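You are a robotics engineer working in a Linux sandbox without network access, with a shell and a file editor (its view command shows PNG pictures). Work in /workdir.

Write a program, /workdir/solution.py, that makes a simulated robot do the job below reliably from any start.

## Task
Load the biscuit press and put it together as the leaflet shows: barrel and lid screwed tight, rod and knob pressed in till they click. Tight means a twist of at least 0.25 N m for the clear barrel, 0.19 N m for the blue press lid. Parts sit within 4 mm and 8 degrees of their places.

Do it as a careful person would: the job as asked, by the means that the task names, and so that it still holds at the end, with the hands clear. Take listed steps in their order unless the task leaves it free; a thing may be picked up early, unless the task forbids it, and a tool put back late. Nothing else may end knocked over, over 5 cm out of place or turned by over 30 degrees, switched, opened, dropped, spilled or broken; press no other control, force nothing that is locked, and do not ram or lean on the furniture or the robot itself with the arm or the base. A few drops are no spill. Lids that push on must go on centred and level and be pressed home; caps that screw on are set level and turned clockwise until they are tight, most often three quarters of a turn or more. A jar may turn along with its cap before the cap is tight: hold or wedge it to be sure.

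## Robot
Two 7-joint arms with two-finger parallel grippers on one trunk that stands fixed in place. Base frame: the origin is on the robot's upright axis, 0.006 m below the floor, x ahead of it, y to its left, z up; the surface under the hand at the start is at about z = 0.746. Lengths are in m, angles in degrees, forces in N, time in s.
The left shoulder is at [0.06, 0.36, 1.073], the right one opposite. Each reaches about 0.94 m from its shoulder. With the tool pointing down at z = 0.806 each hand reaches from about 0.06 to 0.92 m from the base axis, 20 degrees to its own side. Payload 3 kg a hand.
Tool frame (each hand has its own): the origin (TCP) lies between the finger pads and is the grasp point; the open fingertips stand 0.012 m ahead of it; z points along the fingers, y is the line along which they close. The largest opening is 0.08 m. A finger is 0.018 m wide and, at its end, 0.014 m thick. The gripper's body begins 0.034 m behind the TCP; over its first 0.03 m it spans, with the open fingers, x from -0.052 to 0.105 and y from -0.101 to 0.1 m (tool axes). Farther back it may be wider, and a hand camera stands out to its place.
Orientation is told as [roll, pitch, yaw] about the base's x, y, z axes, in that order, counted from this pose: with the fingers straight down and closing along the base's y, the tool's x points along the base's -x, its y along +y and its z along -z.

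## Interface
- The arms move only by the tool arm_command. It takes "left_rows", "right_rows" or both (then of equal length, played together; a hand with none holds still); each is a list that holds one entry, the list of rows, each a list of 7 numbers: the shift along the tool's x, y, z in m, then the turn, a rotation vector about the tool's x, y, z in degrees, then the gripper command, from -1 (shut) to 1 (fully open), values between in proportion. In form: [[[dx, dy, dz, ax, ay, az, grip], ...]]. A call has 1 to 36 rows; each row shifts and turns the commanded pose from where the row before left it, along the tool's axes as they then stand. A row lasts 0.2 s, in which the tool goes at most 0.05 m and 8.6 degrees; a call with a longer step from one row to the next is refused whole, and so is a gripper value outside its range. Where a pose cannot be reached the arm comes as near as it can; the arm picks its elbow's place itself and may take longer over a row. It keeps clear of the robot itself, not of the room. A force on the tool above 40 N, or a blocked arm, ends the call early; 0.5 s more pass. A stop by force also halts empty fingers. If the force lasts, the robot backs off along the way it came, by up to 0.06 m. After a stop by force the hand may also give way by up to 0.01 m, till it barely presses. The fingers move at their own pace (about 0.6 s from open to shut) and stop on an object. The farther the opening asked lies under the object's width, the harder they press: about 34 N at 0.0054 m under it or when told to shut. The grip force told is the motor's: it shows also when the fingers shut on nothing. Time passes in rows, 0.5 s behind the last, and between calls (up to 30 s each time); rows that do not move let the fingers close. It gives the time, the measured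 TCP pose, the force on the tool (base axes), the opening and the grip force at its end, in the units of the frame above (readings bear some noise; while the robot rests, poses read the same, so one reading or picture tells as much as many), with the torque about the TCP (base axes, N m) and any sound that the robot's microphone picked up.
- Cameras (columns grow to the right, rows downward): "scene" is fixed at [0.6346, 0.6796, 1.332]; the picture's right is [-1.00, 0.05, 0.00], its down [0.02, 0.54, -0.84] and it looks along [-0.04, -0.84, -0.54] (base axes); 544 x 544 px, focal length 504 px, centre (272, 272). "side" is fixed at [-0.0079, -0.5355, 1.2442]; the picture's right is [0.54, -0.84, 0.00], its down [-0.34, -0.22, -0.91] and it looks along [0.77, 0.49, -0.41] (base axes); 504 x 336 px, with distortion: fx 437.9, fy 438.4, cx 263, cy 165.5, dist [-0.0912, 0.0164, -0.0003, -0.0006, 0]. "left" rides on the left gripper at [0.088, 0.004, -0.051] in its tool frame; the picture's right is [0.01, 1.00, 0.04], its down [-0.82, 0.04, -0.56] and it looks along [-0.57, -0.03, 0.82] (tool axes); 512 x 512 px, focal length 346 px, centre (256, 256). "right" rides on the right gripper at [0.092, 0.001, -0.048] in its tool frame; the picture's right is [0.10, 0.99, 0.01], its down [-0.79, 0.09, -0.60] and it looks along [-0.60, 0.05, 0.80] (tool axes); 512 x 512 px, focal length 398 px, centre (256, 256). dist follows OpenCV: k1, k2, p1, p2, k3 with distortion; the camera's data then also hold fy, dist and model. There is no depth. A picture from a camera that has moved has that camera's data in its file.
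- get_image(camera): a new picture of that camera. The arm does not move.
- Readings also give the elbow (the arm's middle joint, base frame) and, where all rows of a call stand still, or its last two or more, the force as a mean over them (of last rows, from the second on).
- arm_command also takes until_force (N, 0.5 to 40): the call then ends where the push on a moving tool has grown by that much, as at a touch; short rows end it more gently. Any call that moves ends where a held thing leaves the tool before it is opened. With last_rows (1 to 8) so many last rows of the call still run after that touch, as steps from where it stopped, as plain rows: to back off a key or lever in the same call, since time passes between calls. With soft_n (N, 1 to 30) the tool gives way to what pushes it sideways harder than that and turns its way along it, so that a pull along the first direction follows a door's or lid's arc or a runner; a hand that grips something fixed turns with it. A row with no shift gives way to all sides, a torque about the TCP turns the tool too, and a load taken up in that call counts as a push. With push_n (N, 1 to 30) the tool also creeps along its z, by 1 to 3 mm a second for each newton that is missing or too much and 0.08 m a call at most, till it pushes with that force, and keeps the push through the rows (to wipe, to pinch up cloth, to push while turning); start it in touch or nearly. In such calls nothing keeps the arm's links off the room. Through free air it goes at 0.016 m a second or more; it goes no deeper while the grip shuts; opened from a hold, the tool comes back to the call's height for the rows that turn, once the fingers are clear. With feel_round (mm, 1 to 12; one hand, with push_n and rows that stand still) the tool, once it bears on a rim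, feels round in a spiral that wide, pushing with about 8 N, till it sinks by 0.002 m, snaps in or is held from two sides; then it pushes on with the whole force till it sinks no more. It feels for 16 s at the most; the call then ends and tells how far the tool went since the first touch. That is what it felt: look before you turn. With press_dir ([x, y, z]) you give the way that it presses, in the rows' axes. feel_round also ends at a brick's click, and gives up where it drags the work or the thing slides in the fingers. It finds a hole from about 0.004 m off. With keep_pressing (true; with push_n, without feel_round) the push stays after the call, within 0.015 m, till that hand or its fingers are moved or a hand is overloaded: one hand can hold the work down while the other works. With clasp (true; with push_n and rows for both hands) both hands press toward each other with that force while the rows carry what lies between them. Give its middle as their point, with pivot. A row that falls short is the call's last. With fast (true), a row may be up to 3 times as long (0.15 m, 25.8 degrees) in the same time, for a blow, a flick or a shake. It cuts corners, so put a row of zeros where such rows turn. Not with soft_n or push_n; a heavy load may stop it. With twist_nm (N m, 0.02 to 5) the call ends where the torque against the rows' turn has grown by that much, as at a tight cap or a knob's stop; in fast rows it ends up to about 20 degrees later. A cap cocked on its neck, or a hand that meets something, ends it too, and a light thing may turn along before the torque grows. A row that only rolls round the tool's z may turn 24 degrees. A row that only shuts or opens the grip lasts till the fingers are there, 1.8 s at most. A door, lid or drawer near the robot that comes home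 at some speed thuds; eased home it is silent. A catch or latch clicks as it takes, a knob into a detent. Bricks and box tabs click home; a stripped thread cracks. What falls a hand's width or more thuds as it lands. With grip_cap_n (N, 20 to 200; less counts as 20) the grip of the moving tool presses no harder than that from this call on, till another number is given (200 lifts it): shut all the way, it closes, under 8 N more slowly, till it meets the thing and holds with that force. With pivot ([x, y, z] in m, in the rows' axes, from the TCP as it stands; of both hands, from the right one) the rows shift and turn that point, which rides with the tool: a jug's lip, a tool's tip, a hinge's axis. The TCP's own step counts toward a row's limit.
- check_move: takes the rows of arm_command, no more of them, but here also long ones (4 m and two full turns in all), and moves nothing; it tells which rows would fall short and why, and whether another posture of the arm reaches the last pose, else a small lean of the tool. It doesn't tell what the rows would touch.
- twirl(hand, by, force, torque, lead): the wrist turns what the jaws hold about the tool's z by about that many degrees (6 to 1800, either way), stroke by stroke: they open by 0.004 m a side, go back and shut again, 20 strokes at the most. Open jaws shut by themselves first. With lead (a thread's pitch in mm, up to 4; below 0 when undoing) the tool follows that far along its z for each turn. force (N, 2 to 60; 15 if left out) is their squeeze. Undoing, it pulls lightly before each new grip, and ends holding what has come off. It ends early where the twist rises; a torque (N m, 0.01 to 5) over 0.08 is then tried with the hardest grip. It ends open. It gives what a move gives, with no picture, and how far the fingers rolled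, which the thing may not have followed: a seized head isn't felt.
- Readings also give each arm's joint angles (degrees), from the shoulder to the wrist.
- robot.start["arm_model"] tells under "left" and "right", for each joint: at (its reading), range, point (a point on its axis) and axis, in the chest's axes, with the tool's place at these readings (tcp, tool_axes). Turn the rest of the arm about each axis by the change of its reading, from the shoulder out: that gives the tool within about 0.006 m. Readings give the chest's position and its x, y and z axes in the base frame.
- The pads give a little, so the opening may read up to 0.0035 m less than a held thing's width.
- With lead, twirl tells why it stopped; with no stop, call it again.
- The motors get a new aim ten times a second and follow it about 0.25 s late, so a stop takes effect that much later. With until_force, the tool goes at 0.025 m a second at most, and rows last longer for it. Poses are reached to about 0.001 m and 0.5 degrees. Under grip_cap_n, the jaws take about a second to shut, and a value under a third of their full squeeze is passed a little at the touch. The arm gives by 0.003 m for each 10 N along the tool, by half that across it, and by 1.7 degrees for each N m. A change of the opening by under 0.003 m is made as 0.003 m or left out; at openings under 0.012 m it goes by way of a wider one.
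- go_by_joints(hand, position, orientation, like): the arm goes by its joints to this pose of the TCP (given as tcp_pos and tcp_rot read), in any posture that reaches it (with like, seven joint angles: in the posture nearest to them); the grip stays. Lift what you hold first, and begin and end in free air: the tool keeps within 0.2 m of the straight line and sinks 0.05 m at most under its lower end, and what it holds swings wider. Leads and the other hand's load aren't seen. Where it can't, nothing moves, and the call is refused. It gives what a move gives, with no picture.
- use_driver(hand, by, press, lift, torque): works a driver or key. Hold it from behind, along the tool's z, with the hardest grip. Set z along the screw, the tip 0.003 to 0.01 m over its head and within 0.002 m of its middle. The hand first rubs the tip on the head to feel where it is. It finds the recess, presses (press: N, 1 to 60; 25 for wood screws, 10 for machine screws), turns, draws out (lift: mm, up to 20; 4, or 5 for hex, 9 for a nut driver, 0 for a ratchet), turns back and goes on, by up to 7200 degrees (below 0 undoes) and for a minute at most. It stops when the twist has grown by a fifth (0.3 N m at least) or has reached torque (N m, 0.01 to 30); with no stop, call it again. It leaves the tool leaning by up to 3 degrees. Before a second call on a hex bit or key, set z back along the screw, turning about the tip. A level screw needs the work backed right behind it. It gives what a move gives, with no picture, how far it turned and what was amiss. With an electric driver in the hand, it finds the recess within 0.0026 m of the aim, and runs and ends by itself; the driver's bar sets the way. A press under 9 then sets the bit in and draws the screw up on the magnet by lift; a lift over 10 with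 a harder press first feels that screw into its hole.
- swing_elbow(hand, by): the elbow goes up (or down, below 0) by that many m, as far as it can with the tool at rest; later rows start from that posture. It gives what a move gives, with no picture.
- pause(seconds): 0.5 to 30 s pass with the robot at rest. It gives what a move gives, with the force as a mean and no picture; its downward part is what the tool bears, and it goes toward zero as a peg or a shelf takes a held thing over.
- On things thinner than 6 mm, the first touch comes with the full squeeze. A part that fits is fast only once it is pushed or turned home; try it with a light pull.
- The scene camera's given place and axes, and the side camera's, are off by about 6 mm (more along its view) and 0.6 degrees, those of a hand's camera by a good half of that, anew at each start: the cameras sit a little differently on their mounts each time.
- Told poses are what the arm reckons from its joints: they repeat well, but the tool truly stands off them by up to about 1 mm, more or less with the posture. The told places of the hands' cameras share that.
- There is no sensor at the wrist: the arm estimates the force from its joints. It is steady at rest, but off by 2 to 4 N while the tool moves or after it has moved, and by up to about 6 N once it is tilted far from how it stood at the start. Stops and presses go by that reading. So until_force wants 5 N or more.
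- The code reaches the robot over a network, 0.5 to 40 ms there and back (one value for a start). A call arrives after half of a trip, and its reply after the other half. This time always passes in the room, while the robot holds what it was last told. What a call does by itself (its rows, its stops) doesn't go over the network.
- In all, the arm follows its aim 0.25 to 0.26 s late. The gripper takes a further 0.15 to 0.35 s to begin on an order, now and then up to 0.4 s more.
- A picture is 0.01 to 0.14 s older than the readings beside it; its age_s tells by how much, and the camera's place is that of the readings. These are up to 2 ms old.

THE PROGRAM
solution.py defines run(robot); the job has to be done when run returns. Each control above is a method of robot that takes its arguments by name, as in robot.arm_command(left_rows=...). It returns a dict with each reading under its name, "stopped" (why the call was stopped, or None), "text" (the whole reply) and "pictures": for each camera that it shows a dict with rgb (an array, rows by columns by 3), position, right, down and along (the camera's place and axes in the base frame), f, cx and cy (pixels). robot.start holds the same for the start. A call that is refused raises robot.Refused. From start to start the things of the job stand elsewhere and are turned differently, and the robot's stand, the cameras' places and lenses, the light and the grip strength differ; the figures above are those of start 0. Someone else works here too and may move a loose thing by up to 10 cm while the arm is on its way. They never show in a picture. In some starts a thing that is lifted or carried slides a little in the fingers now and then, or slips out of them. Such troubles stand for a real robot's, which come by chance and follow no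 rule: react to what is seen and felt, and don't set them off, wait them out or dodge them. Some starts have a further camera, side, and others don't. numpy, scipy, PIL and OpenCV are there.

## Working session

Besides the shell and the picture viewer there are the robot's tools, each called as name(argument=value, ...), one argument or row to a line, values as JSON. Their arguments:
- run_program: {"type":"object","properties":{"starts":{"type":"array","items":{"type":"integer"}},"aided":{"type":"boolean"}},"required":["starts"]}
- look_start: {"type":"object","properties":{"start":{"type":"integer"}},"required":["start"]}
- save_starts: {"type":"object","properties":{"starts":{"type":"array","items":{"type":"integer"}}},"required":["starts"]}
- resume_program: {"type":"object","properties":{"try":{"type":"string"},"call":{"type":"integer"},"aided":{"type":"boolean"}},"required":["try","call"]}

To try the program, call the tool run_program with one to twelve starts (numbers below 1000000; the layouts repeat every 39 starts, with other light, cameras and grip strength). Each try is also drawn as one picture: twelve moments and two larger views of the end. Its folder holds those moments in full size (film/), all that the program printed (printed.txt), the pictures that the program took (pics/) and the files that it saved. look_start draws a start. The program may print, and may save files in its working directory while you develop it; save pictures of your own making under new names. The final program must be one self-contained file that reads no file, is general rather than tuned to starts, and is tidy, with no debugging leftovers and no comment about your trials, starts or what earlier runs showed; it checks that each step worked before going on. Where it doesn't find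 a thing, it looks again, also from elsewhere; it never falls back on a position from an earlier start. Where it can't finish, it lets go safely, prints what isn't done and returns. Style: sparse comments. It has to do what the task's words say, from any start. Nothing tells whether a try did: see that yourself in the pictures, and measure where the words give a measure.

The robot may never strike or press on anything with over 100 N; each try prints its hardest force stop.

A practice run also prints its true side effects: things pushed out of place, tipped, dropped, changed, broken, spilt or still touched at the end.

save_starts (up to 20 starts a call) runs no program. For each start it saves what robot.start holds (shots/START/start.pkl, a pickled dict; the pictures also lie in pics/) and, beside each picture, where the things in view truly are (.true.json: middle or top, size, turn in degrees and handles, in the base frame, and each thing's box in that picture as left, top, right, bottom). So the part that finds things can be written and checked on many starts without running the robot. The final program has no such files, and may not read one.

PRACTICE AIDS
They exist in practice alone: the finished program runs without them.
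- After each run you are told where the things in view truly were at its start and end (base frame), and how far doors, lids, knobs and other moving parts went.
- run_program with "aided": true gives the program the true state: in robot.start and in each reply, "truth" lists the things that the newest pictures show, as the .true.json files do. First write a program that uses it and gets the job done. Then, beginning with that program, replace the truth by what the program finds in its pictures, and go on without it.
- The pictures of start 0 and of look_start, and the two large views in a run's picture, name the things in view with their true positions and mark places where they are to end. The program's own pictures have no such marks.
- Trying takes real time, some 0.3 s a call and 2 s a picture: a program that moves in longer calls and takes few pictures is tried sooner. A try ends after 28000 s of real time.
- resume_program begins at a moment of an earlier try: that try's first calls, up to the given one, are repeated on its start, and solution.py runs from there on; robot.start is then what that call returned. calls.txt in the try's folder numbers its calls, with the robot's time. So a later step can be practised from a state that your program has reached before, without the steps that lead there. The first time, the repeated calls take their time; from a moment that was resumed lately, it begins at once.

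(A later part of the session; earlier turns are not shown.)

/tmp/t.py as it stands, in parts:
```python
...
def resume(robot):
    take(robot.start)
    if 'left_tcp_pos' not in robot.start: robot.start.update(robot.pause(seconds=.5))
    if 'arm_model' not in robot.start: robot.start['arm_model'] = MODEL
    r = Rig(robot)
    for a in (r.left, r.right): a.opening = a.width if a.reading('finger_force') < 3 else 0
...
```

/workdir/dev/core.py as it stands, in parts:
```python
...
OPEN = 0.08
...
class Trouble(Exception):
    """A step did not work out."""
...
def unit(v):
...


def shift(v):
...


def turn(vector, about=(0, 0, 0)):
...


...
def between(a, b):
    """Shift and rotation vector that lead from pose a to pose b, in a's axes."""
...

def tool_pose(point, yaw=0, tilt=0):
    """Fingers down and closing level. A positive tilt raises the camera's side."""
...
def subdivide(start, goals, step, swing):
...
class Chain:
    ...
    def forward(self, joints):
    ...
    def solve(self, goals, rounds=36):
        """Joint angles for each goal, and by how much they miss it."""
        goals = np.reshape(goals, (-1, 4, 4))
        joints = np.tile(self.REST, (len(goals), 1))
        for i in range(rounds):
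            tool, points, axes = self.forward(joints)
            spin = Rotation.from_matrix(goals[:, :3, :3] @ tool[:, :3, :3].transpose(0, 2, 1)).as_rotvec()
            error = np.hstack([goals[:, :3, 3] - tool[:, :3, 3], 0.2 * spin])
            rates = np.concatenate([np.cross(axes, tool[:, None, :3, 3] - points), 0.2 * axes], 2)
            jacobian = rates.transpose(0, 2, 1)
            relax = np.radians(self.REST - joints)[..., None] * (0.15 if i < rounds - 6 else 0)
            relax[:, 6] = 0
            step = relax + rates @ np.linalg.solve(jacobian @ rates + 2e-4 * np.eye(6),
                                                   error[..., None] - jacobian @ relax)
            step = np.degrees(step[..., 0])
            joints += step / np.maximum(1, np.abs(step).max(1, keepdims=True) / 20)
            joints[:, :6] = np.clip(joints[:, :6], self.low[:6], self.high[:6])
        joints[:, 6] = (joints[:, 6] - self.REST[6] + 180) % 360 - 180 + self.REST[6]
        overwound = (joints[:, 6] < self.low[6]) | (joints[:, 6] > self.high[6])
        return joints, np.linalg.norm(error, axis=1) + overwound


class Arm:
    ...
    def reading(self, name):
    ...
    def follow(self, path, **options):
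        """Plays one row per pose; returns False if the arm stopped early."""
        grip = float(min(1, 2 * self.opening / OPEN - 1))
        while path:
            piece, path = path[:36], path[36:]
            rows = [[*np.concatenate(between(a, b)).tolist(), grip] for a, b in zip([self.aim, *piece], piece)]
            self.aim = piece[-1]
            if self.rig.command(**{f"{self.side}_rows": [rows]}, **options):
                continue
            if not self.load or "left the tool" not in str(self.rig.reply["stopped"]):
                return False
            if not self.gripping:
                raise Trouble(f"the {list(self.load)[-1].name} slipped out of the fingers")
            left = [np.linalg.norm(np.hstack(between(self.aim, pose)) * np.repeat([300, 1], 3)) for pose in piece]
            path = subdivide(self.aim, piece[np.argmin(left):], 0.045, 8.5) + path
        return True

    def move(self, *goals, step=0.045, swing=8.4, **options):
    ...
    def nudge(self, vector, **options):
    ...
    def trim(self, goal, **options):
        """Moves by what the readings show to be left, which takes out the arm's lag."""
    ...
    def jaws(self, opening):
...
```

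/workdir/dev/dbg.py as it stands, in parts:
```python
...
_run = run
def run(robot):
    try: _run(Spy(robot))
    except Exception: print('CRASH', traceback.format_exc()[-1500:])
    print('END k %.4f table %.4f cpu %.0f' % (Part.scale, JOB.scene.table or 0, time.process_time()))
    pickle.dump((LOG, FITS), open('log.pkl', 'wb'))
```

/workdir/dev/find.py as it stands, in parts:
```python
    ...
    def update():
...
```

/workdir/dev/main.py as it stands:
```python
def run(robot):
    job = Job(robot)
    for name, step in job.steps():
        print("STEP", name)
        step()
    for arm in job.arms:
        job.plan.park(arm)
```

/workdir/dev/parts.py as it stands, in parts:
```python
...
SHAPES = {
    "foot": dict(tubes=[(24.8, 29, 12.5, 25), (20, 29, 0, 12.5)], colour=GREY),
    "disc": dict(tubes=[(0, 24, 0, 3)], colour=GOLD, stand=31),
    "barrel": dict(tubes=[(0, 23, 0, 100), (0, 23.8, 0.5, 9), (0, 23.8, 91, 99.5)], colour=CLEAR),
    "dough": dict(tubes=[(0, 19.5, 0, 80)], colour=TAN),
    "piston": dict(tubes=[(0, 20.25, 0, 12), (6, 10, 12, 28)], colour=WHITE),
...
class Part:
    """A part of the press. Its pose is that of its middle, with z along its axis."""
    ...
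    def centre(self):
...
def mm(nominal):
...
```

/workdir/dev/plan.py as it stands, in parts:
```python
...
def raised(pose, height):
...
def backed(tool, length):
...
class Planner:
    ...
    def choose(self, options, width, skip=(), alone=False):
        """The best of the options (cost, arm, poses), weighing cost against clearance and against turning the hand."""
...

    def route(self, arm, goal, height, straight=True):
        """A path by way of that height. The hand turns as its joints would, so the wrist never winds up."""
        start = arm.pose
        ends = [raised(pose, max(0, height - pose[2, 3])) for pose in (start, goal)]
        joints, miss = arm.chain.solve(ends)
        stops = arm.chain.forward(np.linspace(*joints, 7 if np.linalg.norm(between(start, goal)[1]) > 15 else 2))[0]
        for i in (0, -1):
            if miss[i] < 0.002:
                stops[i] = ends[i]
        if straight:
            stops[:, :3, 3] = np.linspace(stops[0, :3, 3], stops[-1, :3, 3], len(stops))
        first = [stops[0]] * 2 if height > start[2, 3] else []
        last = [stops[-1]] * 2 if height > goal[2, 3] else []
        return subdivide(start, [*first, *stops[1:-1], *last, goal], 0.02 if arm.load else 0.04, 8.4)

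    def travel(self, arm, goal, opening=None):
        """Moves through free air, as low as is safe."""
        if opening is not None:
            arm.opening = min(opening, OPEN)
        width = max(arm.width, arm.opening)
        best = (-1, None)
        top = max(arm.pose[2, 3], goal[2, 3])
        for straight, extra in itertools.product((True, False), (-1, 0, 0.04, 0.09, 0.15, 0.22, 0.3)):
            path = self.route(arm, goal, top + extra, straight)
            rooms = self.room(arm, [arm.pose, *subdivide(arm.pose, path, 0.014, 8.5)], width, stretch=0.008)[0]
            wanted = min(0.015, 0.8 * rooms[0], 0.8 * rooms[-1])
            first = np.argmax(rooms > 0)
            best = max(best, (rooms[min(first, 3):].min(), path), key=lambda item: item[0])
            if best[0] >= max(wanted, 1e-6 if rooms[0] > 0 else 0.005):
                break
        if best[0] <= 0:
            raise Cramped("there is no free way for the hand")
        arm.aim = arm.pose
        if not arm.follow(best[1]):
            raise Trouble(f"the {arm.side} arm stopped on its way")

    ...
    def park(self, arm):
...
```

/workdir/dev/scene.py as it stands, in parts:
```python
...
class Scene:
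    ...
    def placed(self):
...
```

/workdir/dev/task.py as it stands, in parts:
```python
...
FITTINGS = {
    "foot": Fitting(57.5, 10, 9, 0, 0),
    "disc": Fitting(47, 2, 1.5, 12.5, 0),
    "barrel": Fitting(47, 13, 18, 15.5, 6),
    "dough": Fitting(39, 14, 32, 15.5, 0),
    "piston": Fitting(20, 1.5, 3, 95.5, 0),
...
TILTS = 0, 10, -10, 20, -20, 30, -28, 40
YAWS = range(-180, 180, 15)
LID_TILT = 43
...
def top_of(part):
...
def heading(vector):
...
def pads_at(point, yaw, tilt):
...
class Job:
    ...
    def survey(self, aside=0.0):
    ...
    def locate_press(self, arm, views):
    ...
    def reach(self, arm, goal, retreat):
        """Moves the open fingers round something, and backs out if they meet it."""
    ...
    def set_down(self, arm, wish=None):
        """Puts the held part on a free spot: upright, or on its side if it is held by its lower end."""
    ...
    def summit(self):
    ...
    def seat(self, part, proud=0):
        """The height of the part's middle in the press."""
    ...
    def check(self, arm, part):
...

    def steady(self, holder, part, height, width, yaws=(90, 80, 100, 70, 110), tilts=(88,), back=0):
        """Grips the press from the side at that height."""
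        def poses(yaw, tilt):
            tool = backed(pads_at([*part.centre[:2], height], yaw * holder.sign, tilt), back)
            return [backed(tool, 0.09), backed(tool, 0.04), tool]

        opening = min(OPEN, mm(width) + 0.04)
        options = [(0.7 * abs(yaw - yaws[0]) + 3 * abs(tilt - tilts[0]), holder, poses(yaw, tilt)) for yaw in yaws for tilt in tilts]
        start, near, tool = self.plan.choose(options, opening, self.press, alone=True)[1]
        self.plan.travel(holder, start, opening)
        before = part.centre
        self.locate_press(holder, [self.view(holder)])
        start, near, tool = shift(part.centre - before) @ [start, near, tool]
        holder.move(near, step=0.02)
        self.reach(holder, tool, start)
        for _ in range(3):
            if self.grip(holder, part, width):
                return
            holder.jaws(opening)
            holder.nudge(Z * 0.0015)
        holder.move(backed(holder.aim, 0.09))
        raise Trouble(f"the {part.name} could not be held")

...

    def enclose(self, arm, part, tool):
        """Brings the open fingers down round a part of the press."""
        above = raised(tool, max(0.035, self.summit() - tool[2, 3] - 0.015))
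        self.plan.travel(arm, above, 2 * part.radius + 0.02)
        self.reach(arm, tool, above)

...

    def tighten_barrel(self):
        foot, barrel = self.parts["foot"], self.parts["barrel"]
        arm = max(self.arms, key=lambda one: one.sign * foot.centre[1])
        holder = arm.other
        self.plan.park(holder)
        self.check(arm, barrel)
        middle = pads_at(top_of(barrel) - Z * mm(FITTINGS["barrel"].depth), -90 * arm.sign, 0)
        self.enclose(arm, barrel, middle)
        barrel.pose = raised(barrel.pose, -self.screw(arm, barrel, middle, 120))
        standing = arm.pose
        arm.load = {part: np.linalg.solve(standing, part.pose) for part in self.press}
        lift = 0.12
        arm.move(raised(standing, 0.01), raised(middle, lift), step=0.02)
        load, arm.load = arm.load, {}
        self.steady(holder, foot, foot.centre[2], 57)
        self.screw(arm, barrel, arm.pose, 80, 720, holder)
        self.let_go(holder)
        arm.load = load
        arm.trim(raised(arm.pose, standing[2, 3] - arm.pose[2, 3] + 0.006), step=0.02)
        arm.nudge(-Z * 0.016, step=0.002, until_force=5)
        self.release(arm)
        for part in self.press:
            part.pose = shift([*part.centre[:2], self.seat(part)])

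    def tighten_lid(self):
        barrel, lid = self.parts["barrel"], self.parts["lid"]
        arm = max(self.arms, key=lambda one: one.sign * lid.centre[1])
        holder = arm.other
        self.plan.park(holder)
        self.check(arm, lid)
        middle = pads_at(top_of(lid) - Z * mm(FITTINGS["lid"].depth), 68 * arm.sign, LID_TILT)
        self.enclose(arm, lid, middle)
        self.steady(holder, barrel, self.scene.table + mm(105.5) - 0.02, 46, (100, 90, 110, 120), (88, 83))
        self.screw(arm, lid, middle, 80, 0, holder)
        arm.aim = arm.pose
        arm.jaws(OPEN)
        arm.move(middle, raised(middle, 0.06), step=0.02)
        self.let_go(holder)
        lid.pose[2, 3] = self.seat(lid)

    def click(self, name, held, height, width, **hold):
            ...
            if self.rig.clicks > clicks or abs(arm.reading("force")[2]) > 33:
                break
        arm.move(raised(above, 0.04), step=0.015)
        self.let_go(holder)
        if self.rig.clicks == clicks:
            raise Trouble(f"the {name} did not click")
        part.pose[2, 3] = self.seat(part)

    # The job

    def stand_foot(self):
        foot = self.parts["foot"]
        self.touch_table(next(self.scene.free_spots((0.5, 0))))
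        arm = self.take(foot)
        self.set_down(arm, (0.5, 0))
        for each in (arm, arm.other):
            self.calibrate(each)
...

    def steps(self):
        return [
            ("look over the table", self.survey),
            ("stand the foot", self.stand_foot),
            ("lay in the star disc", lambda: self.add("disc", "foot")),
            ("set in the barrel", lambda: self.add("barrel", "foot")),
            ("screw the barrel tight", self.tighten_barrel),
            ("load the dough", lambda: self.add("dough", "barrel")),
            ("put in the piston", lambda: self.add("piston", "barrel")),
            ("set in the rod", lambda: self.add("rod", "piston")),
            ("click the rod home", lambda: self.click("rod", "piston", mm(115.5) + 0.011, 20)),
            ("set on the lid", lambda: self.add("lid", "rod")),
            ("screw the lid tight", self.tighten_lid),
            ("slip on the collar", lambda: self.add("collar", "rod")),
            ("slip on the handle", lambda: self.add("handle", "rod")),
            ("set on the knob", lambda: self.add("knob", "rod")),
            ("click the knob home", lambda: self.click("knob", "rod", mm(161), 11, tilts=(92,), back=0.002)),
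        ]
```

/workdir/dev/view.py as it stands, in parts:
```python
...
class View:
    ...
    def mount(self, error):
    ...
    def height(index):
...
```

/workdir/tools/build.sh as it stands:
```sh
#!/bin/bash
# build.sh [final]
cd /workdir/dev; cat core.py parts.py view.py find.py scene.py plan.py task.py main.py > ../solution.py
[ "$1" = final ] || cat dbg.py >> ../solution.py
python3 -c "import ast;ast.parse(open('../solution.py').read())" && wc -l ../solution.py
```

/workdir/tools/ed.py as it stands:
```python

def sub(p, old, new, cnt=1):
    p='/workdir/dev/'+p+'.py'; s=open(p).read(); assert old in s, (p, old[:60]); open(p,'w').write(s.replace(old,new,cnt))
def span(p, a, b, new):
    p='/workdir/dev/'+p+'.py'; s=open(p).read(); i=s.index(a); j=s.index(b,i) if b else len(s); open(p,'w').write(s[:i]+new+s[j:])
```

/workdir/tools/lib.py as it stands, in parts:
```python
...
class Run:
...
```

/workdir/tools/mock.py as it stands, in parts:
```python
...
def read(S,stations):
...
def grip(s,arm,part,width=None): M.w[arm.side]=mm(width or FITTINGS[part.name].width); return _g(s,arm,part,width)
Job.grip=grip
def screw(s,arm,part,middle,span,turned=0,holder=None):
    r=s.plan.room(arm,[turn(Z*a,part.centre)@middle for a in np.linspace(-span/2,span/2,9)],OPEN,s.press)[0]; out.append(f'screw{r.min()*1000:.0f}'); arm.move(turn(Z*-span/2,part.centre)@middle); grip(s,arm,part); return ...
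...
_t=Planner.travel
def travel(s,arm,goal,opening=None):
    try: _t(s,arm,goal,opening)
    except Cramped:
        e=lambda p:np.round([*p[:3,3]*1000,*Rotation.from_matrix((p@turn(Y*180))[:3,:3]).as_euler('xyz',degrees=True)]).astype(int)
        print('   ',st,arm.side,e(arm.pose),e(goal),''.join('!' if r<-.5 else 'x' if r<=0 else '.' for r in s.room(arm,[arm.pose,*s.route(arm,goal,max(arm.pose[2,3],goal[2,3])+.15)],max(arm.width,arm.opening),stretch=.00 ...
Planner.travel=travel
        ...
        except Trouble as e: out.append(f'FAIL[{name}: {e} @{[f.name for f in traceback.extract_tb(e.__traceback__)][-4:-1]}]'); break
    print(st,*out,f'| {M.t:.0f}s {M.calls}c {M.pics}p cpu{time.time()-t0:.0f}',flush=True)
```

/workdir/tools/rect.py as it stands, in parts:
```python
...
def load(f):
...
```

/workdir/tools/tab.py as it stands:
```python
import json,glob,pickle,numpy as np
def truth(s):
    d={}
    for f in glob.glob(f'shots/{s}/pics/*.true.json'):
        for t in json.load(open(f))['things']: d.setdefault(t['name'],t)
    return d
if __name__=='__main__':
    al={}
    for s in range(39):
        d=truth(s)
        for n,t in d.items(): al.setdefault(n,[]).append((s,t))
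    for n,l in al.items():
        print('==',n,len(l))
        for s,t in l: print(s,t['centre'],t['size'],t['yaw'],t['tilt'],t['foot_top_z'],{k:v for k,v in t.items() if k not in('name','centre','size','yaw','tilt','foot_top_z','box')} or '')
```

```bash
cd /workdir && python3 - <<'EOF'
exec(open('tools/ed.py').read())
span('plan','    def route(','    def travel(','''    def route(self, arm, goal, height, straight, inward):
        """A path by way of that height, maybe drawing in first. The hand turns as its joints would, so it never winds up."""
        start = arm.pose
        ends = [raised(pose, max(0, height - pose[2, 3])) for pose in (start, goal)]
        outward = [(pose[:3, 3] - arm.chain.points[1]) * [1, 1, 0] for pose in ends]
        drawn = [shift(-unit(way) * np.clip(np.linalg.norm(way) - 0.55, 0, inward)) @ pose for way, pose in zip(outward, ends)]
        joints, miss = arm.chain.solve(drawn + ends)
        reached = np.where((miss < 0.002)[:, None, None], drawn + ends, arm.chain.forward(joints)[0])
        count = 7 if np.linalg.norm(between(start, goal)[1]) > 15 else 2
        stops = arm.chain.forward(np.linspace(*joints[:2], count))[0]
        stops[[0, -1]] = reached[:2]
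        if straight:
            stops[:, :3, 3] = np.linspace(stops[0, :3, 3], stops[-1, :3, 3], count)
        first = [reached[2], reached[2]] if height > start[2, 3] else []
        last = [reached[3], reached[3]] if height > goal[2, 3] else []
        stops = stops if inward else stops[1:-1]
        return subdivide(start, [*first, *stops, *last, goal], 0.02 if arm.load else 0.04, 8.4)

''')
sub('plan','''        for straight, extra in itertools.product((True, False), (-1, 0, 0.04, 0.09, 0.15, 0.22, 0.3)):
            path = self.route(arm, goal, top + extra, straight)''','''        for straight, inward, extra in itertools.product((True, False), (0, 0.15), (-1, 0, 0.04, 0.09, 0.15, 0.22, 0.3)):
            path = self.route(arm, goal, top + extra, straight, inward)''')
sub('core','''        while path:
            piece''','''        alarms = 0
        while path:
            piece''')
sub('core','''            if not self.gripping:
''','''            alarms += 1  # a light grip on a soft part gives false ones
            if not self.gripping or alarms > 12:
''')
span('task','    def steady(','    def enclose(','''    def hold_poses(self, holder, point, yaw, tilt):
        tool = pads_at(point, yaw * holder.sign, tilt)
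        return [backed(tool, 0.09), backed(tool, 0.04), tool]

    @contextlib.contextmanager
    def steadied(self, holder, part, height, width, yaws=SIDEWAYS, tilts=(88,), back=0):
        """Holds the press from the side at that height."""
        opening = min(OPEN, mm(width) + 0.04)
        options = [(0.7 * abs(yaw - yaws[0]) + 3 * abs(tilt - tilts[0]), holder,
                    self.hold_poses(holder, [*part.centre[:2], height], yaw, tilt)) for yaw in yaws for tilt in tilts]
        poses = self.plan.choose(options, opening, self.press, alone=True)[1]
        self.plan.travel(holder, poses[0], opening)
        before = part.centre
        self.locate_press(holder, [self.view(holder)])
        start, near, tool = shift(part.centre - before) @ poses
        holder.move(near, step=0.02)
        self.reach(holder, backed(tool, back), start)
        try:
            for _ in range(3):
                if self.grip(holder, part, width):
                    break
                holder.jaws(opening)
                holder.nudge(Z * 0.0015)
            else:
                raise Trouble(f"the {part.name} could not be held")
            yield
        finally:
            holder.aim = holder.pose
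            holder.jaws(opening)
            holder.move(backed(holder.aim, 0.09), step=0.02)

''')
sub('task','YAWS = range','SIDEWAYS = 90, 80, 100, 70, 110, 60, 120\nYAWS = range')
span('task','    def enclose(','    def screw(','''    @contextlib.contextmanager
    def enclosed(self, arm, part, yaws, tilt, span):
        """Has the open fingers round a part of the press, midway in a stroke."""
        opening = 2 * part.radius + 0.02
        options = []
        for yaw in yaws:
            tool = pads_at(top_of(part) - Z * mm(FITTINGS[part.name].depth), yaw * arm.sign, tilt)
            options.append((abs(yaw - yaws[0]), arm, [turn(Z * span * share, part.centre) @ tool for share in (0, 0.5, -0.5)]))
        middle = self.plan.choose(options, opening, self.press)[1][0]
        above = raised(middle, max(0.035, self.summit() - middle[2, 3] - 0.015))
        self.plan.travel(arm, above, opening)
        self.reach(arm, middle, above)
        try:
            yield middle
        finally:
            arm.load, arm.aim = {}, arm.pose
            arm.jaws(opening)
            arm.nudge(Z * (above[2, 3] - middle[2, 3]), step=0.02)

''')
span('task','    def tighten_barrel(','    # The job','''    def tighten_barrel(self):
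        foot, barrel = self.parts["foot"], self.parts["barrel"]
        arm, holder = self.roles()
        self.check(arm, barrel)
        # The foot is too low to be held on the table, so the press is lifted for the last turn.
        options = [(500 * lift + 0.7 * abs(yaw - 90), holder, self.hold_poses(holder, foot.centre + Z * lift, yaw, 88))
                   for lift in (0.055, 0.08, 0.11, 0.15, 0.2) for yaw in SIDEWAYS]
        lift = self.plan.choose(options, OPEN, self.press, alone=True)[1][-1][2, 3] - foot.centre[2] + 0.005
        with self.enclosed(arm, barrel, (-90, -75, -105), 0, 120) as middle:
            barrel.pose = raised(barrel.pose, -self.screw(arm, barrel, middle, 120))
            middle[2, 3] = arm.pose[2, 3]
            arm.load = {part: np.linalg.solve(arm.pose, part.pose) for part in self.press}
            try:
                arm.move(raised(arm.pose, 0.01), raised(middle, lift), step=0.02)
                arm.load = {}
                with self.steadied(holder, foot, foot.centre[2], 57):
                    self.screw(arm, barrel, arm.pose, 80, 720, holder)
            finally:
                arm.trim(raised(arm.pose, middle[2, 3] - arm.pose[2, 3] + 0.006), step=0.02)
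                arm.nudge(-Z * 0.012, step=0.002, until_force=5)
                for part in self.press:
                    part.pose = shift([*part.centre[:2], self.seat(part)])

    def tighten_lid(self):
        barrel, lid = self.parts["barrel"], self.parts["lid"]
        arm, holder = self.roles()
        self.check(arm, lid)
        with self.enclosed(arm, lid, (68, 80, 56, 92), LID_TILT, 80) as middle:
            with self.steadied(holder, barrel, self.scene.table + mm(105.5) - 0.02, 46, (100, 90, 110, 120), (88, 83)):
                self.screw(arm, lid, middle, 80, 0, holder)
        lid.pose[2, 3] = self.seat(lid)

    def click(self, name, held, height, width, **hold):
        """Presses a part home with shut fingertips, while the other hand takes the load off the dough."""
        part = self.parts[name]
        arm, holder = self.roles()
        self.plan.park(arm)
        clicks = self.rig.clicks
        with self.steadied(holder, self.parts[held], self.scene.table + height, width, **hold):
            # Turned askew to the holder, the hand passes beside the holder's camera.
            options = [(0, arm, [tool_pose(top_of(part) + Z * 0.022, heading(-holder.pose[:3, 2]) + askew)]) for askew in (42, -42)]
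            above = self.plan.choose(options, 0, self.press, alone=True)[1][0]
            self.plan.travel(arm, raised(above, 0.03), 0)
            arm.trim(above, step=0.015)
            arm.trim(raised(above, -0.02), step=0.002, until_force=6)
            for _ in range(14):
                arm.nudge(-Z * 0.002, step=0.001)
                if self.rig.clicks > clicks or abs(arm.reading("force")[2]) > 33:
                    break
            arm.move(raised(above, 0.04), step=0.015)
        if self.rig.clicks == clicks:
            raise Trouble(f"the {name} did not click")
        part.pose[2, 3] = self.seat(part)

''')
sub('task','''    def hold_poses(''','''    def roles(self):
        """The arm that works on the press, and the one that holds it, which makes way for now."""
        arm = max(self.arms, key=lambda one: one.sign * self.press[0].centre[1])
        self.plan.park(arm.other)
        return arm, arm.other

    def hold_poses(''')
sub('task','''    def steps(self):''','''    def free_hands(self):
        for arm in self.arms:
            if arm.load and arm.gripping:
                with contextlib.suppress(Trouble):
                    self.set_down(arm)
            if not arm.gripping:
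                arm.load = {}
        for arm in sorted(self.arms, key=lambda one: -one.pose[2, 3]):
            with contextlib.suppress(Trouble):
                self.plan.park(arm)

    def steps(self):''')
open('dev/main.py','w').write('''def run(robot):
    job = Job(robot)
    steps = job.steps()
    failures = 0
    while steps and failures < 2:
        name, step = steps[0]
        try:
            if failures:
                job.survey(aside=0.02 * (failures % 3 - 1))
            step()
            steps, failures = steps[1:], 0
        except (Trouble, robot.Refused) as trouble:
            print(f"Could not {name}: {trouble}")
            failures += 1
            job.free_hands()
    job.free_hands()
    if steps:
        print("Not done:", ", ".join(name for name, _ in steps))
''')
open('dev/dbg.py','w').write('''

import pickle, traceback, time, os, json
T = {}; LOG = []; FITS = []; STATES = {}; N = [0]; OUT = open('trace.txt', 'w')
def say(*a): print(*a, file=OUT, flush=True)
def _f(v, k=1000, d=1): return '[' + ' '.join(f'{x * k:.{d}f}' for x in np.ravel(v)) + ']'
class Spy:
    def __init__(s, robot): s.r = robot; s.start = s.take(robot.start); s.Refused = robot.Refused
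    def take(s, r):
        for t in r.get('truth', []):
            n = t['name'].split()[-1] if t['name'] != 'chilled dough log' else 'dough'; t['call'] = N[0]; T[n] = t
        return r
    def get_image(s, **a): N[0] += 1; return s.take(s.r.get_image(**a))
    def go_by_joints(s, **a): N[0] += 1; say('  . go_by_joints', a); return s.take(s.r.go_by_joints(**a))
    def arm_command(s, **a):
        N[0] += 1; l = s.take(s.r.arm_command(**a)); h = 'left' if 'left_rows' in a else 'right'; o = 'right' if h == 'left' else 'left'
        ex = {k[:40]: str(v)[:(30 if 'changed by as much' in str(v) else 75 if k == 'stopped' else 160)] for k, v in l.items() if not k.startswith(('stops so far', 'stopped in', 'left_', 'right_', 'chest', 'truth', 'pictures', 'text', 'left joints', 'right joints', 'arm_model')) and k != 't' and v is not None}
        who = [f.name for f in traceback.extract_stack() if f.name not in ('follow', 'move', 'command', 'arm_command', 'w', '<lambda>', '__enter__', '__exit__')][-2:]
        say('  .', N[0], '/'.join(who), h[0], len(a[h + '_rows'][0]), round(l['t']), _f(l[h + '_tcp_pos']), _f(l[h + '_tcp_rot'], 1, 0), 'F', _f(l[h + '_force'], 1, 0), 'Tz', l[h + '_torque'][2], l[o + '_torque'][2], 'w %.1f' % (1e3 * l[h + '_gripper_width']), l[h + '_finger_force'], ('!! %s' % ex) if ex else '', _f(l[h + '_joint angles'], 1, 0) if 'reach,' in str(ex) else '')
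        return l
_view = Arm.view
def view(a):
    v = _view(a); v.n = N[0]; v.side = a.side
    LOG.append(dict(n=N[0], side=a.side, tool=v.tool, width=v.width, error=a.mount_error.copy(), k=Part.scale, table=JOB.scene.table, load={p.name: g for p, g in a.load.items()},
                    poses={p.name: p.pose.copy() for p in JOB.scene.placed()}, press=[p.name for p in JOB.press], T={n: t for n, t in T.items() if n in SHAPES}))
    return v
Arm.view = view
_fit = fit
def fit(group, views, freedom, *a, **k):
    r = _fit(group, views, freedom, *a, **k); who = [f.name for f in traceback.extract_stack() if f.name[0] != '<'][-2]; p = group[-1]; c = (r.motion @ p.pose)[:3, 3]; A = k.get('axes', np.eye(3))
    if not views or who in ('spot', 'ranked', 'refined'): return r
    FITS.append(dict(who=who, group={q.name: q.pose.copy() for q in group}, views=[v.n for v in views], freedom=freedom, cover={q.name: q.pose.copy() for q in k.get('cover', ())}, result=tuple(r)))
    t = T.get(p.name)
    say('  fit', who, p.name, [v.n for v in views][-2:], 'at', _f(c), 'moved', _f((c - p.centre) @ A), 'rot %.1f' % sum(between(np.eye(4), r.motion)[1] @ A), ('err %s%s tilt %s' % (_f((c - t['centre']) @ A), '' if t['call'] >= views[0].n else '(old)', t.get('tilt'))) if t else '', 'grow %.1f%%' % (100 * r.growth) if r.growth else '', *(['mount', _f(r.mount[:3]), _f(r.mount[3:], 1, 2)] if who == 'calibrate' else []), 'score %.2f' % r.score)
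    return r
def snapshot(name):
    S = JOB.scene
    STATES[N[0]] = dict(name=name, k=Part.scale, table=S.table, clutter=S.clutter, bare=S.bare, press=[p.name for p in S.press], clicks=JOB.rig.clicks,
        parts={n: (None if p.pose is None else p.pose.copy(), p.stand) for n, p in S.parts.items()}, reply={k: v for k, v in JOB.rig.reply.items() if k not in ('pictures', 'truth')},
        arms=[dict(aim=a.aim.copy(), opening=a.opening, mount_error=a.mount_error.copy(), mount_slack=a.mount_slack, eye=a.eye, pitch=a.pitch, load={p.name: g for p, g in a.load.items()}) for a in JOB.arms])
def restore(job, st):
    S = job.scene; Part.scale, S.table, S.clutter, S.bare = st['k'], st['table'], st['clutter'], st['bare']; S.press[:] = [S.parts[n] for n in st['press']]
    for n, (pose, stand) in st['parts'].items(): S.parts[n].pose, S.parts[n].stand = pose, stand
    for a, d in zip(job.arms, st['arms']): a.__dict__.update(d); a.load = {S.parts[n]: g for n, g in d['load'].items()}
def wrap(cls, name):
    f = getattr(cls, name)
    def w(s, *a, **k):
        say(' >', name, N[0], *[getattr(x, 'name', None) or getattr(x, 'side', None) or (x if isinstance(x, str) else '') for x in a])
        try: return f(s, *a, **k)
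        except Trouble as e: say(' <', name, N[0], 'TROUBLE', e); raise
    setattr(cls, name, w)
for _n in 'survey pick set_down screw'.split(): wrap(Job, _n)
_init = Job.__init__; _steps = Job.steps
def init(s, r):
    global JOB; JOB = s; _init(s, r)
def steps(s):
    def one(name, step):
        def w():
            snapshot(name); say('STEP', N[0], name)
            try: step()
            except Exception as e:
                snapshot(name); say('FAILED', N[0], name, repr(e)[:200], [f.name for f in traceback.extract_tb(e.__traceback__) if f.name not in ('w', '<lambda>', '__enter__')]); raise
        return name, w
    out = [one(*x) for x in _steps(s)]
    if s.rig.reply['t'] > 1:
        d, n = open('/workdir/resume.txt').read().split()[:2]; N[0] = int(n); st = pickle.load(open(f'/workdir/runs/{d}/log.pkl', 'rb'))[2][N[0]]; restore(s, st)
        out = out[[x[0] for x in out].index(st['name']):]
        if 'recover' in open('/workdir/resume.txt').read(): s.free_hands(); s.survey()
    return out
Job.__init__ = init; Job.steps = steps
_run = run
def run(robot):
    try:
        _run(Spy(robot))
        if T: JOB.rig.robot.get_image(camera='scene')
    except Exception: say('CRASH', traceback.format_exc()); print('CRASH')
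    say('END t %.0f k %.4f table %.4f cpu %.0f' % (JOB.rig.reply['t'], Part.scale, JOB.scene.table or 0, time.process_time()))
    if 'foot' in T: say('SEAT', *[f"{n} {_f(np.array(T[n]['centre']) - [*T['foot']['centre'][:2], JOB.seat(p)], d=0)}{T[n].get('tilt') or ''}" for n, p in JOB.parts.items() if n in T and p in JOB.press])
    pickle.dump((LOG, FITS, STATES, {k: v for k, v in robot.start.items() if k != 'truth'}), open('log.pkl', 'wb'))
''')
EOF
sed -i 's/max(arm.pose\[2,3\],goal\[2,3\])+.15)/max(arm.pose[2,3],goal[2,3])+.15,True,.15)/' tools/mock.py; sed -i 's/^    print(st,\*out,/    print(st,np.round(job.parts["foot"].centre[:2],2),*out,/' tools/mock.py; OMP_NUM_THREADS=1 python3 -W ignore tools/mock.py 17 26 & OMP_NUM_THREADS=1 python3 -W ignore tools/mock.py 11 30; wait; grep -E "^(1|2|14|34) " /tmp/mock.txt; python3 -c "
import json;print(json.load(open('/workdir/shots/0/pics/000_scene.true.json')))" | cut -c1-400; tools/build.sh
```

```text
    17 right [ 872  -79  772    0   40 -120] [447  18 765   0  40 113] ...!!!!!!!!................................................
17 [ 0.87 -0.08] fooR40(-1000) FAIL[stand the foot: there is no free way for the hand @['stand_foot', 'set_down', 'travel']] | 55s 43c 38p cpu3
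11 [ 0.51 -0.03] fooL disL barL45 barL screw25 screw9 douL pisL rodL lidL43(2) screw4 colL hanL knoL-20 | 504s 280c 114p cpu12
26 [ 0.41 -0.02] fooL disR barL-25 barL screw25 screw8 douL pisR rodR lidR43(1) screw6 colR hanR knoL | 504s 281c 114p cpu11
30 [0.5 0. ] fooR disL barR(0) barR screw25 screw7 douL pisR rodR lidR43(1) screw7 colR hanR-10 knoR | 504s 282c 114p cpu11
1 fooR-10 disL barR45 barR screw25 screw14 douL10 pisL-10 rodL lidR43(2) screw10 colR hanR-20(-1000) hanR knoR | 522s 289c 116p cpu13
2 fooR disL barL44(-0) barL screw25 screw8 douR pisR rodL lidR43(-0) screw7 colR hanR30 knoR | 500s 279c 114p cpu12
14 fooR disL barL barL screw25 screw11 douL pisR rodR lidR43(2) screw8 colL40 hanL hanL knoL10 | 526s 289c 116p cpu13
34 fooR disL barR-25 barR screw25 screw7 douL pisR rodR lidR43(1) screw7 colR hanR30 knoR-10 | 497s 279c 114p cpu11
{'time_s': 0.0, 'things': [{'name': 'press foot', 'centre': [0.837, -0.073, 0.759], 'size': [0.059, 0.059, 0.026], 'yaw': 126.0, 'tilt': 0, 'foot_top_z': [0.746, 0.772], 'box': [126, 304, 160, 334]}, {'name': 'star disc', 'centre': [0.672, 0.126, 0.78], 'size': [0.049, 0.049, 0.003], 'yaw': -92.0, 'tilt': 0, 'foot_top_z': [0.778, 0.781], 'box': [214, 373, 247, 398]}, {'name': 'chilled dough log', 
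1480 ../solution.py
```

```bash
cd /workdir && cat > /tmp/k.py <<'EOF'
import sys; sys.argv=['',17]
exec(open('tools/mock.py').read())
np.set_printoptions(precision=0,suppress=True,linewidth=150)
a=job.arms[1]; g=tool_pose([.447,.018,.765],113,40)
print(a.chain.low,a.chain.high)
P=[a.pose,*job.plan.route(a,g,.92,True,.15)][:16]
j,m=a.chain.solve(P)
for p,x,y in list(zip(P,j,m))[::2]: print(p[:3,3]*1000,x,round(y,4))
EOF
python3 /tmp/k.py
```

```text
    17 right [ 872  -79  772    0   40 -120] [447  18 765   0  40 113] ...!!!!!!!!................................................
17 [ 0.87 -0.08] fooR40(-1000) FAIL[stand the foot: there is no free way for the hand @['stand_foot', 'set_down', 'travel']] | 55s 43c 38p cpu3
[-156.  -91. -156.   42. -125.  -25. -201.] [156.  91. 156. 166. 125. 171. 111.]
[872. -79. 772.] [  6.  79.  21.  48.  21.  31. 110.] 0.0
[872. -79. 809.] [  5.  73.  21.  54.  22.  30. 111.] 0.0
[872. -79. 846.] [  5.  68.  20.  58.  22.  31. 112.] 1.0
[872. -79. 883.] [  5.  63.  20.  60.  22.  33. 113.] 1.0
[872. -79. 920.] [  5.  59.  19.  62.  22.  35. 115.] 1.0
[854. -85. 920.] [  3.  55.  20.  70.  25.  32. 112.] 1.0
[819. -97. 920.] [  1.  47.  21.  83.  31.  27. 107.] 0.0
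[ 783. -110.  920.] [ -1.  41.  22.  94.  38.  23. 101.] 0.0
```

```bash
cd /workdir && python3 - <<'EOF'
exec(open('tools/ed.py').read())
sub('core','''        overwound = (joints[:, 6] < self.low[6]) | (joints[:, 6] > self.high[6])
        return joints, np.linalg.norm(error, axis=1) + overwound''','''        overwound = np.abs(joints[:, 6] - joints[:, 6].clip(self.low[6], self.high[6]))
        return joints, np.linalg.norm(error, axis=1) + 0.0012 * overwound''')
EOF
OMP_NUM_THREADS=1 python3 -W ignore tools/mock.py 17; tools/build.sh
```

```text
17 [0.45 0.02] fooR40(-1000) disL barL-14(-1) barL screw25 screw13 douL pisR rodR lidR43(3) screw10 colR hanR knoR | 509s 280c 114p cpu11
1480 ../solution.py
```

run_program(
  starts=[121,124,137,138],
  aided=true,
)

```text
start 121: the program ran to its end; ended at 662 s after 489 calls; force stops 0; side effects: none; picture: runs/031_start121/film.png
truly, at the start (base frame, m): press foot middle [0.624, -0.004, 0.744], turned -52.0 degrees; star disc middle [0.648, 0.161, 0.765], turned 80.0 degrees; chilled dough log middle [0.723, -0.02, 0.772], turned -152.0 degrees; white piston middle [0.805, -0.073, 0.746], turned -26.0 degrees; red dosing collar middle [0.652, -0.173, 0.74], turned 143.0 degrees; black cross handle middle [0.791, -0.197, 0.739], turned 103.0 degrees; clear barrel middle [0.769, 0.066, 0.756], turned -115.0 degrees; piston rod middle [0.645, 0.091, 0.783], turned -122.0 degrees; blue press lid middle [0.497, -0.12, 0.745], turned -4.0 degrees; blue end knob middle [0.819, 0.012, 0.741], turned -142.0 degrees; parts holder middle [0.647, 0.132, 0.747], turned -93.0 degrees
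truly, at the end (base frame, m): press foot middle [0.498, -0.006, 0.744], turned -8.0 degrees; star disc middle [0.498, -0.006, 0.745], turned 124.0 degrees; chilled dough log middle [0.499, -0.004, 0.788], turned -109.0 degrees; white piston middle [0.499, -0.004, 0.844], turned 22.0 degrees; red dosing collar middle [0.652, -0.173, 0.74], turned 143.0 degrees; black cross handle middle [0.791, -0.197, 0.739], turned 103.0 degrees; clear barrel middle [0.498, -0.006, 0.798], turned -178.0 degrees; piston rod middle [0.498, -0.021, 0.888], turned -116.0 degrees; blue press lid middle [0.497, -0.12, 0.745], turned -4.0 degrees; blue end knob middle [0.819, 0.012, 0.741], turned -142.0 degrees
Could not click the rod home: the rod did not click
Could not click the rod home: there is no free way for the hand
Not done: click the rod home, set on the lid, screw the lid tight, slip on the collar, slip on the handle, set on the knob, click the knob home

start 124: the program ran to its end; ended at 894 s after 561 calls; force stops 1, the hardest at 56 N; side effects: none; picture: runs/031_start124/film.png
truly, at the start (base frame, m): press foot middle [0.523, -0.253, 0.744], turned 25.0 degrees; star disc middle [0.655, 0.011, 0.764], turned -131.0 degrees; chilled dough log middle [0.74, 0.126, 0.772], turned -38.0 degrees; white piston middle [0.791, -0.181, 0.745], turned -24.0 degrees; red dosing collar middle [0.626, -0.344, 0.74], turned -168.0 degrees; black cross handle middle [0.603, -0.157, 0.739], turned -135.0 degrees; clear barrel middle [0.789, -0.04, 0.756], turned 118.0 degrees; piston rod middle [0.615, -0.058, 0.782], turned 46.0 degrees; blue press lid middle [0.688, -0.24, 0.744], turned -121.0 degrees; blue end knob middle [0.604, -0.404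, 0.741], turned 34.0 degrees; parts holder middle [0.637, -0.022, 0.747], turned -122.0 degrees; biscuit chimney middle [0.674, 0.306, 0.749], turned -121.0 degrees; biscuit fence middle [0.795, 0.185, 0.755], turned -69.0 degrees; biscuit fence middle [0.761, 0.275, 0.755], turned -69.0 degrees; red lollipop middle [0.857, 0.187, 0.769], turned -69.0 degrees; biscuit rack middle [0.805, 0.24, 0.739], turned -69.0 degrees
truly, at the end (base frame, m): press foot middle [0.474, -0.017, 0.744], turned -168.0 degrees; star disc middle [0.474, -0.017, 0.745], turned 36.0 degrees; chilled dough log middle [0.74, 0.126, 0.772], turned -38.0 degrees; white piston middle [0.791, -0.181, 0.745], turned -24.0 degrees; red dosing collar middle [0.626, -0.344, 0.74], turned -168.0 degrees; black cross handle middle [0.603, -0.157, 0.739], turned -135.0 degrees; clear barrel middle [0.474, -0.017, 0.798], turned -45.0 degrees; piston rod middle [0.615, -0.058, 0.782], turned 46.0 degrees; blue press lid middle [0.688, -0.24, 0.744], turned -121.0 degrees; blue end knob middle [0.604, -0.404, 0.741], turned 34.0 degrees; biscuit chimney middle [0.674, 0.306, 0.749], turned -121.0 degrees
Could not stand the foot: the foot is not where it was put
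Could not screw the barrel tight: the press is not where it was
Could not screw the barrel tight: the barrel does not get tight
Not done: screw the barrel tight, load the dough, put in the piston, set in the rod, click the rod home, set on the lid, screw the lid tight, slip on the collar, slip on the handle, set on the knob, click the knob home

start 137: the program ran to its end; ended at 913 s after 675 calls; force stops 1, the hardest at 42 N; side effects: none; picture: runs/031_start137/film.png
truly, at the start (base frame, m): press foot middle [0.803, -0.152, 0.76], turned 177.0 degrees; star disc middle [0.518, 0.12, 0.78], turned -135.0 degrees; chilled dough log middle [0.58, -0.12, 0.788], turned -175.0 degrees; white piston middle [0.779, -0.323, 0.761], turned -60.0 degrees; red dosing collar middle [0.819, 0.027, 0.756], turned -90.0 degrees; black cross handle middle [0.721, -0.045, 0.755], turned 136.0 degrees; clear barrel middle [0.681, 0.168, 0.771], turned 130.0 degrees; piston rod middle [0.507, 0.047, 0.798], turned 118.0 degrees; blue press lid middle [0.623, -0.044, 0.76], turned -140.0 degrees; blue end knob middle [0.663, -0.091, 0.756], turned 157.0 degrees; parts holder middle [0.515, 0.088, 0.763], turned -102.0 degrees; biscuit chimney middle [0.586, 0.429, 0.766], turned -129.0 degrees; biscuit fence middle [0.746, 0.322, 0.771], turned -82.0 degrees; red lollipop middle [0.806, 0.311, 0.786], turned -82.0 degrees; biscuit fence middle [0.732, 0.418, 0.771], turned -82.0 degrees; biscuit tree middle [0.796, 0.38, 0.787], turned -82.0 degrees
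truly, at the end (base frame, m): press foot middle [0.433, -0.069, 0.76], turned 148.0 degrees; star disc middle [0.433, -0.069, 0.761], turned -165.0 degrees; chilled dough log middle [0.434, -0.069, 0.803], turned 174.0 degrees; white piston middle [0.433, -0.069, 0.859], turned -62.0 degrees; red dosing collar middle [0.433, -0.069, 0.891], turned -45.0 degrees; black cross handle middle [0.593, 0.271, 0.755], turned -165.0 degrees; clear barrel middle [0.433, -0.069, 0.814], turned 13.0 degrees; piston rod middle [0.433, -0.069, 0.905], turned 118.0 degrees; blue press lid middle [0.433, -0.069, 0.869], turned -75.0 degrees; blue end knob middle [0.663, -0.091, 0.756], turned 157.0 degrees; biscuit chimney middle [0.586, 0.429, 0.766], turned -129.0 degrees; biscuit fence middle [0.732, 0.418, 0.771], turned -82.0 degrees
Could not slip on the handle: the part does not go in
Could not slip on the handle: the part does not go in
Not done: slip on the handle, set on the knob, click the knob home

start 138: the program ran to its end; ended at 660 s after 493 calls; force stops 0; side effects: none; picture: runs/031_start138/film.png
truly, at the start (base frame, m): press foot middle [0.816, -0.078, 0.746], turned 21.0 degrees; star disc middle [0.583, -0.031, 0.765], turned -74.0 degrees; chilled dough log middle [0.749, -0.008, 0.772], turned -40.0 degrees; white piston middle [0.69, -0.486, 0.747], turned -96.0 degrees; red dosing collar middle [0.62, -0.334, 0.743], turned 111.0 degrees; black cross handle middle [0.483, -0.388, 0.742], turned -98.0 degrees; clear barrel middle [0.693, -0.22, 0.757], turned 16.0 degrees; piston rod middle [0.556, -0.098, 0.782], turned -169.0 degrees; blue press lid middle [0.528, -0.452, 0.746], turned -6.0 degrees; blue end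 knob middle [0.587, -0.255, 0.743], turned -39.0 degrees; parts holder middle [0.569, -0.062, 0.749], turned -110.0 degrees; biscuit fence middle [0.778, 0.086, 0.757], turned -83.0 degrees; biscuit fence middle [0.767, 0.179, 0.757], turned -83.0 degrees; biscuit chimney middle [0.704, 0.298, 0.752], turned -106.0 degrees; red lollipop middle [0.836, 0.074, 0.771], turned -83.0 degrees; biscuit rack middle [0.801, 0.136, 0.742], turned -83.0 degrees
truly, at the end (base frame, m): press foot middle [0.445, 0.02, 0.746], turned -50.0 degrees; star disc middle [0.445, 0.02, 0.747], turned -160.0 degrees; chilled dough log middle [0.444, 0.019, 0.78], turned -42.0 degrees; white piston middle [0.444, 0.02, 0.824], turned -95.0 degrees; red dosing collar middle [0.62, -0.334, 0.743], turned 111.0 degrees; black cross handle middle [0.483, -0.388, 0.742], turned -98.0 degrees; clear barrel middle [0.445, 0.02, 0.796], turned -6.0 degrees; piston rod middle [0.46, 0.018, 0.864], turned -174.0 degrees; blue press lid middle [0.528, -0.452, 0.746], turned -6.0 degrees; blue end knob middle [0.587, -0.255, 0.743], turned -39.0 degrees; biscuit chimney middle [0.704, 0.298, 0.752], turned -106.0 degrees
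Could not click the rod home: the piston could not be held
Could not click the rod home: the piston could not be held
Not done: click the rod home, set on the lid, screw the lid tight, slip on the collar, slip on the handle, set on the knob, click the knob home
```

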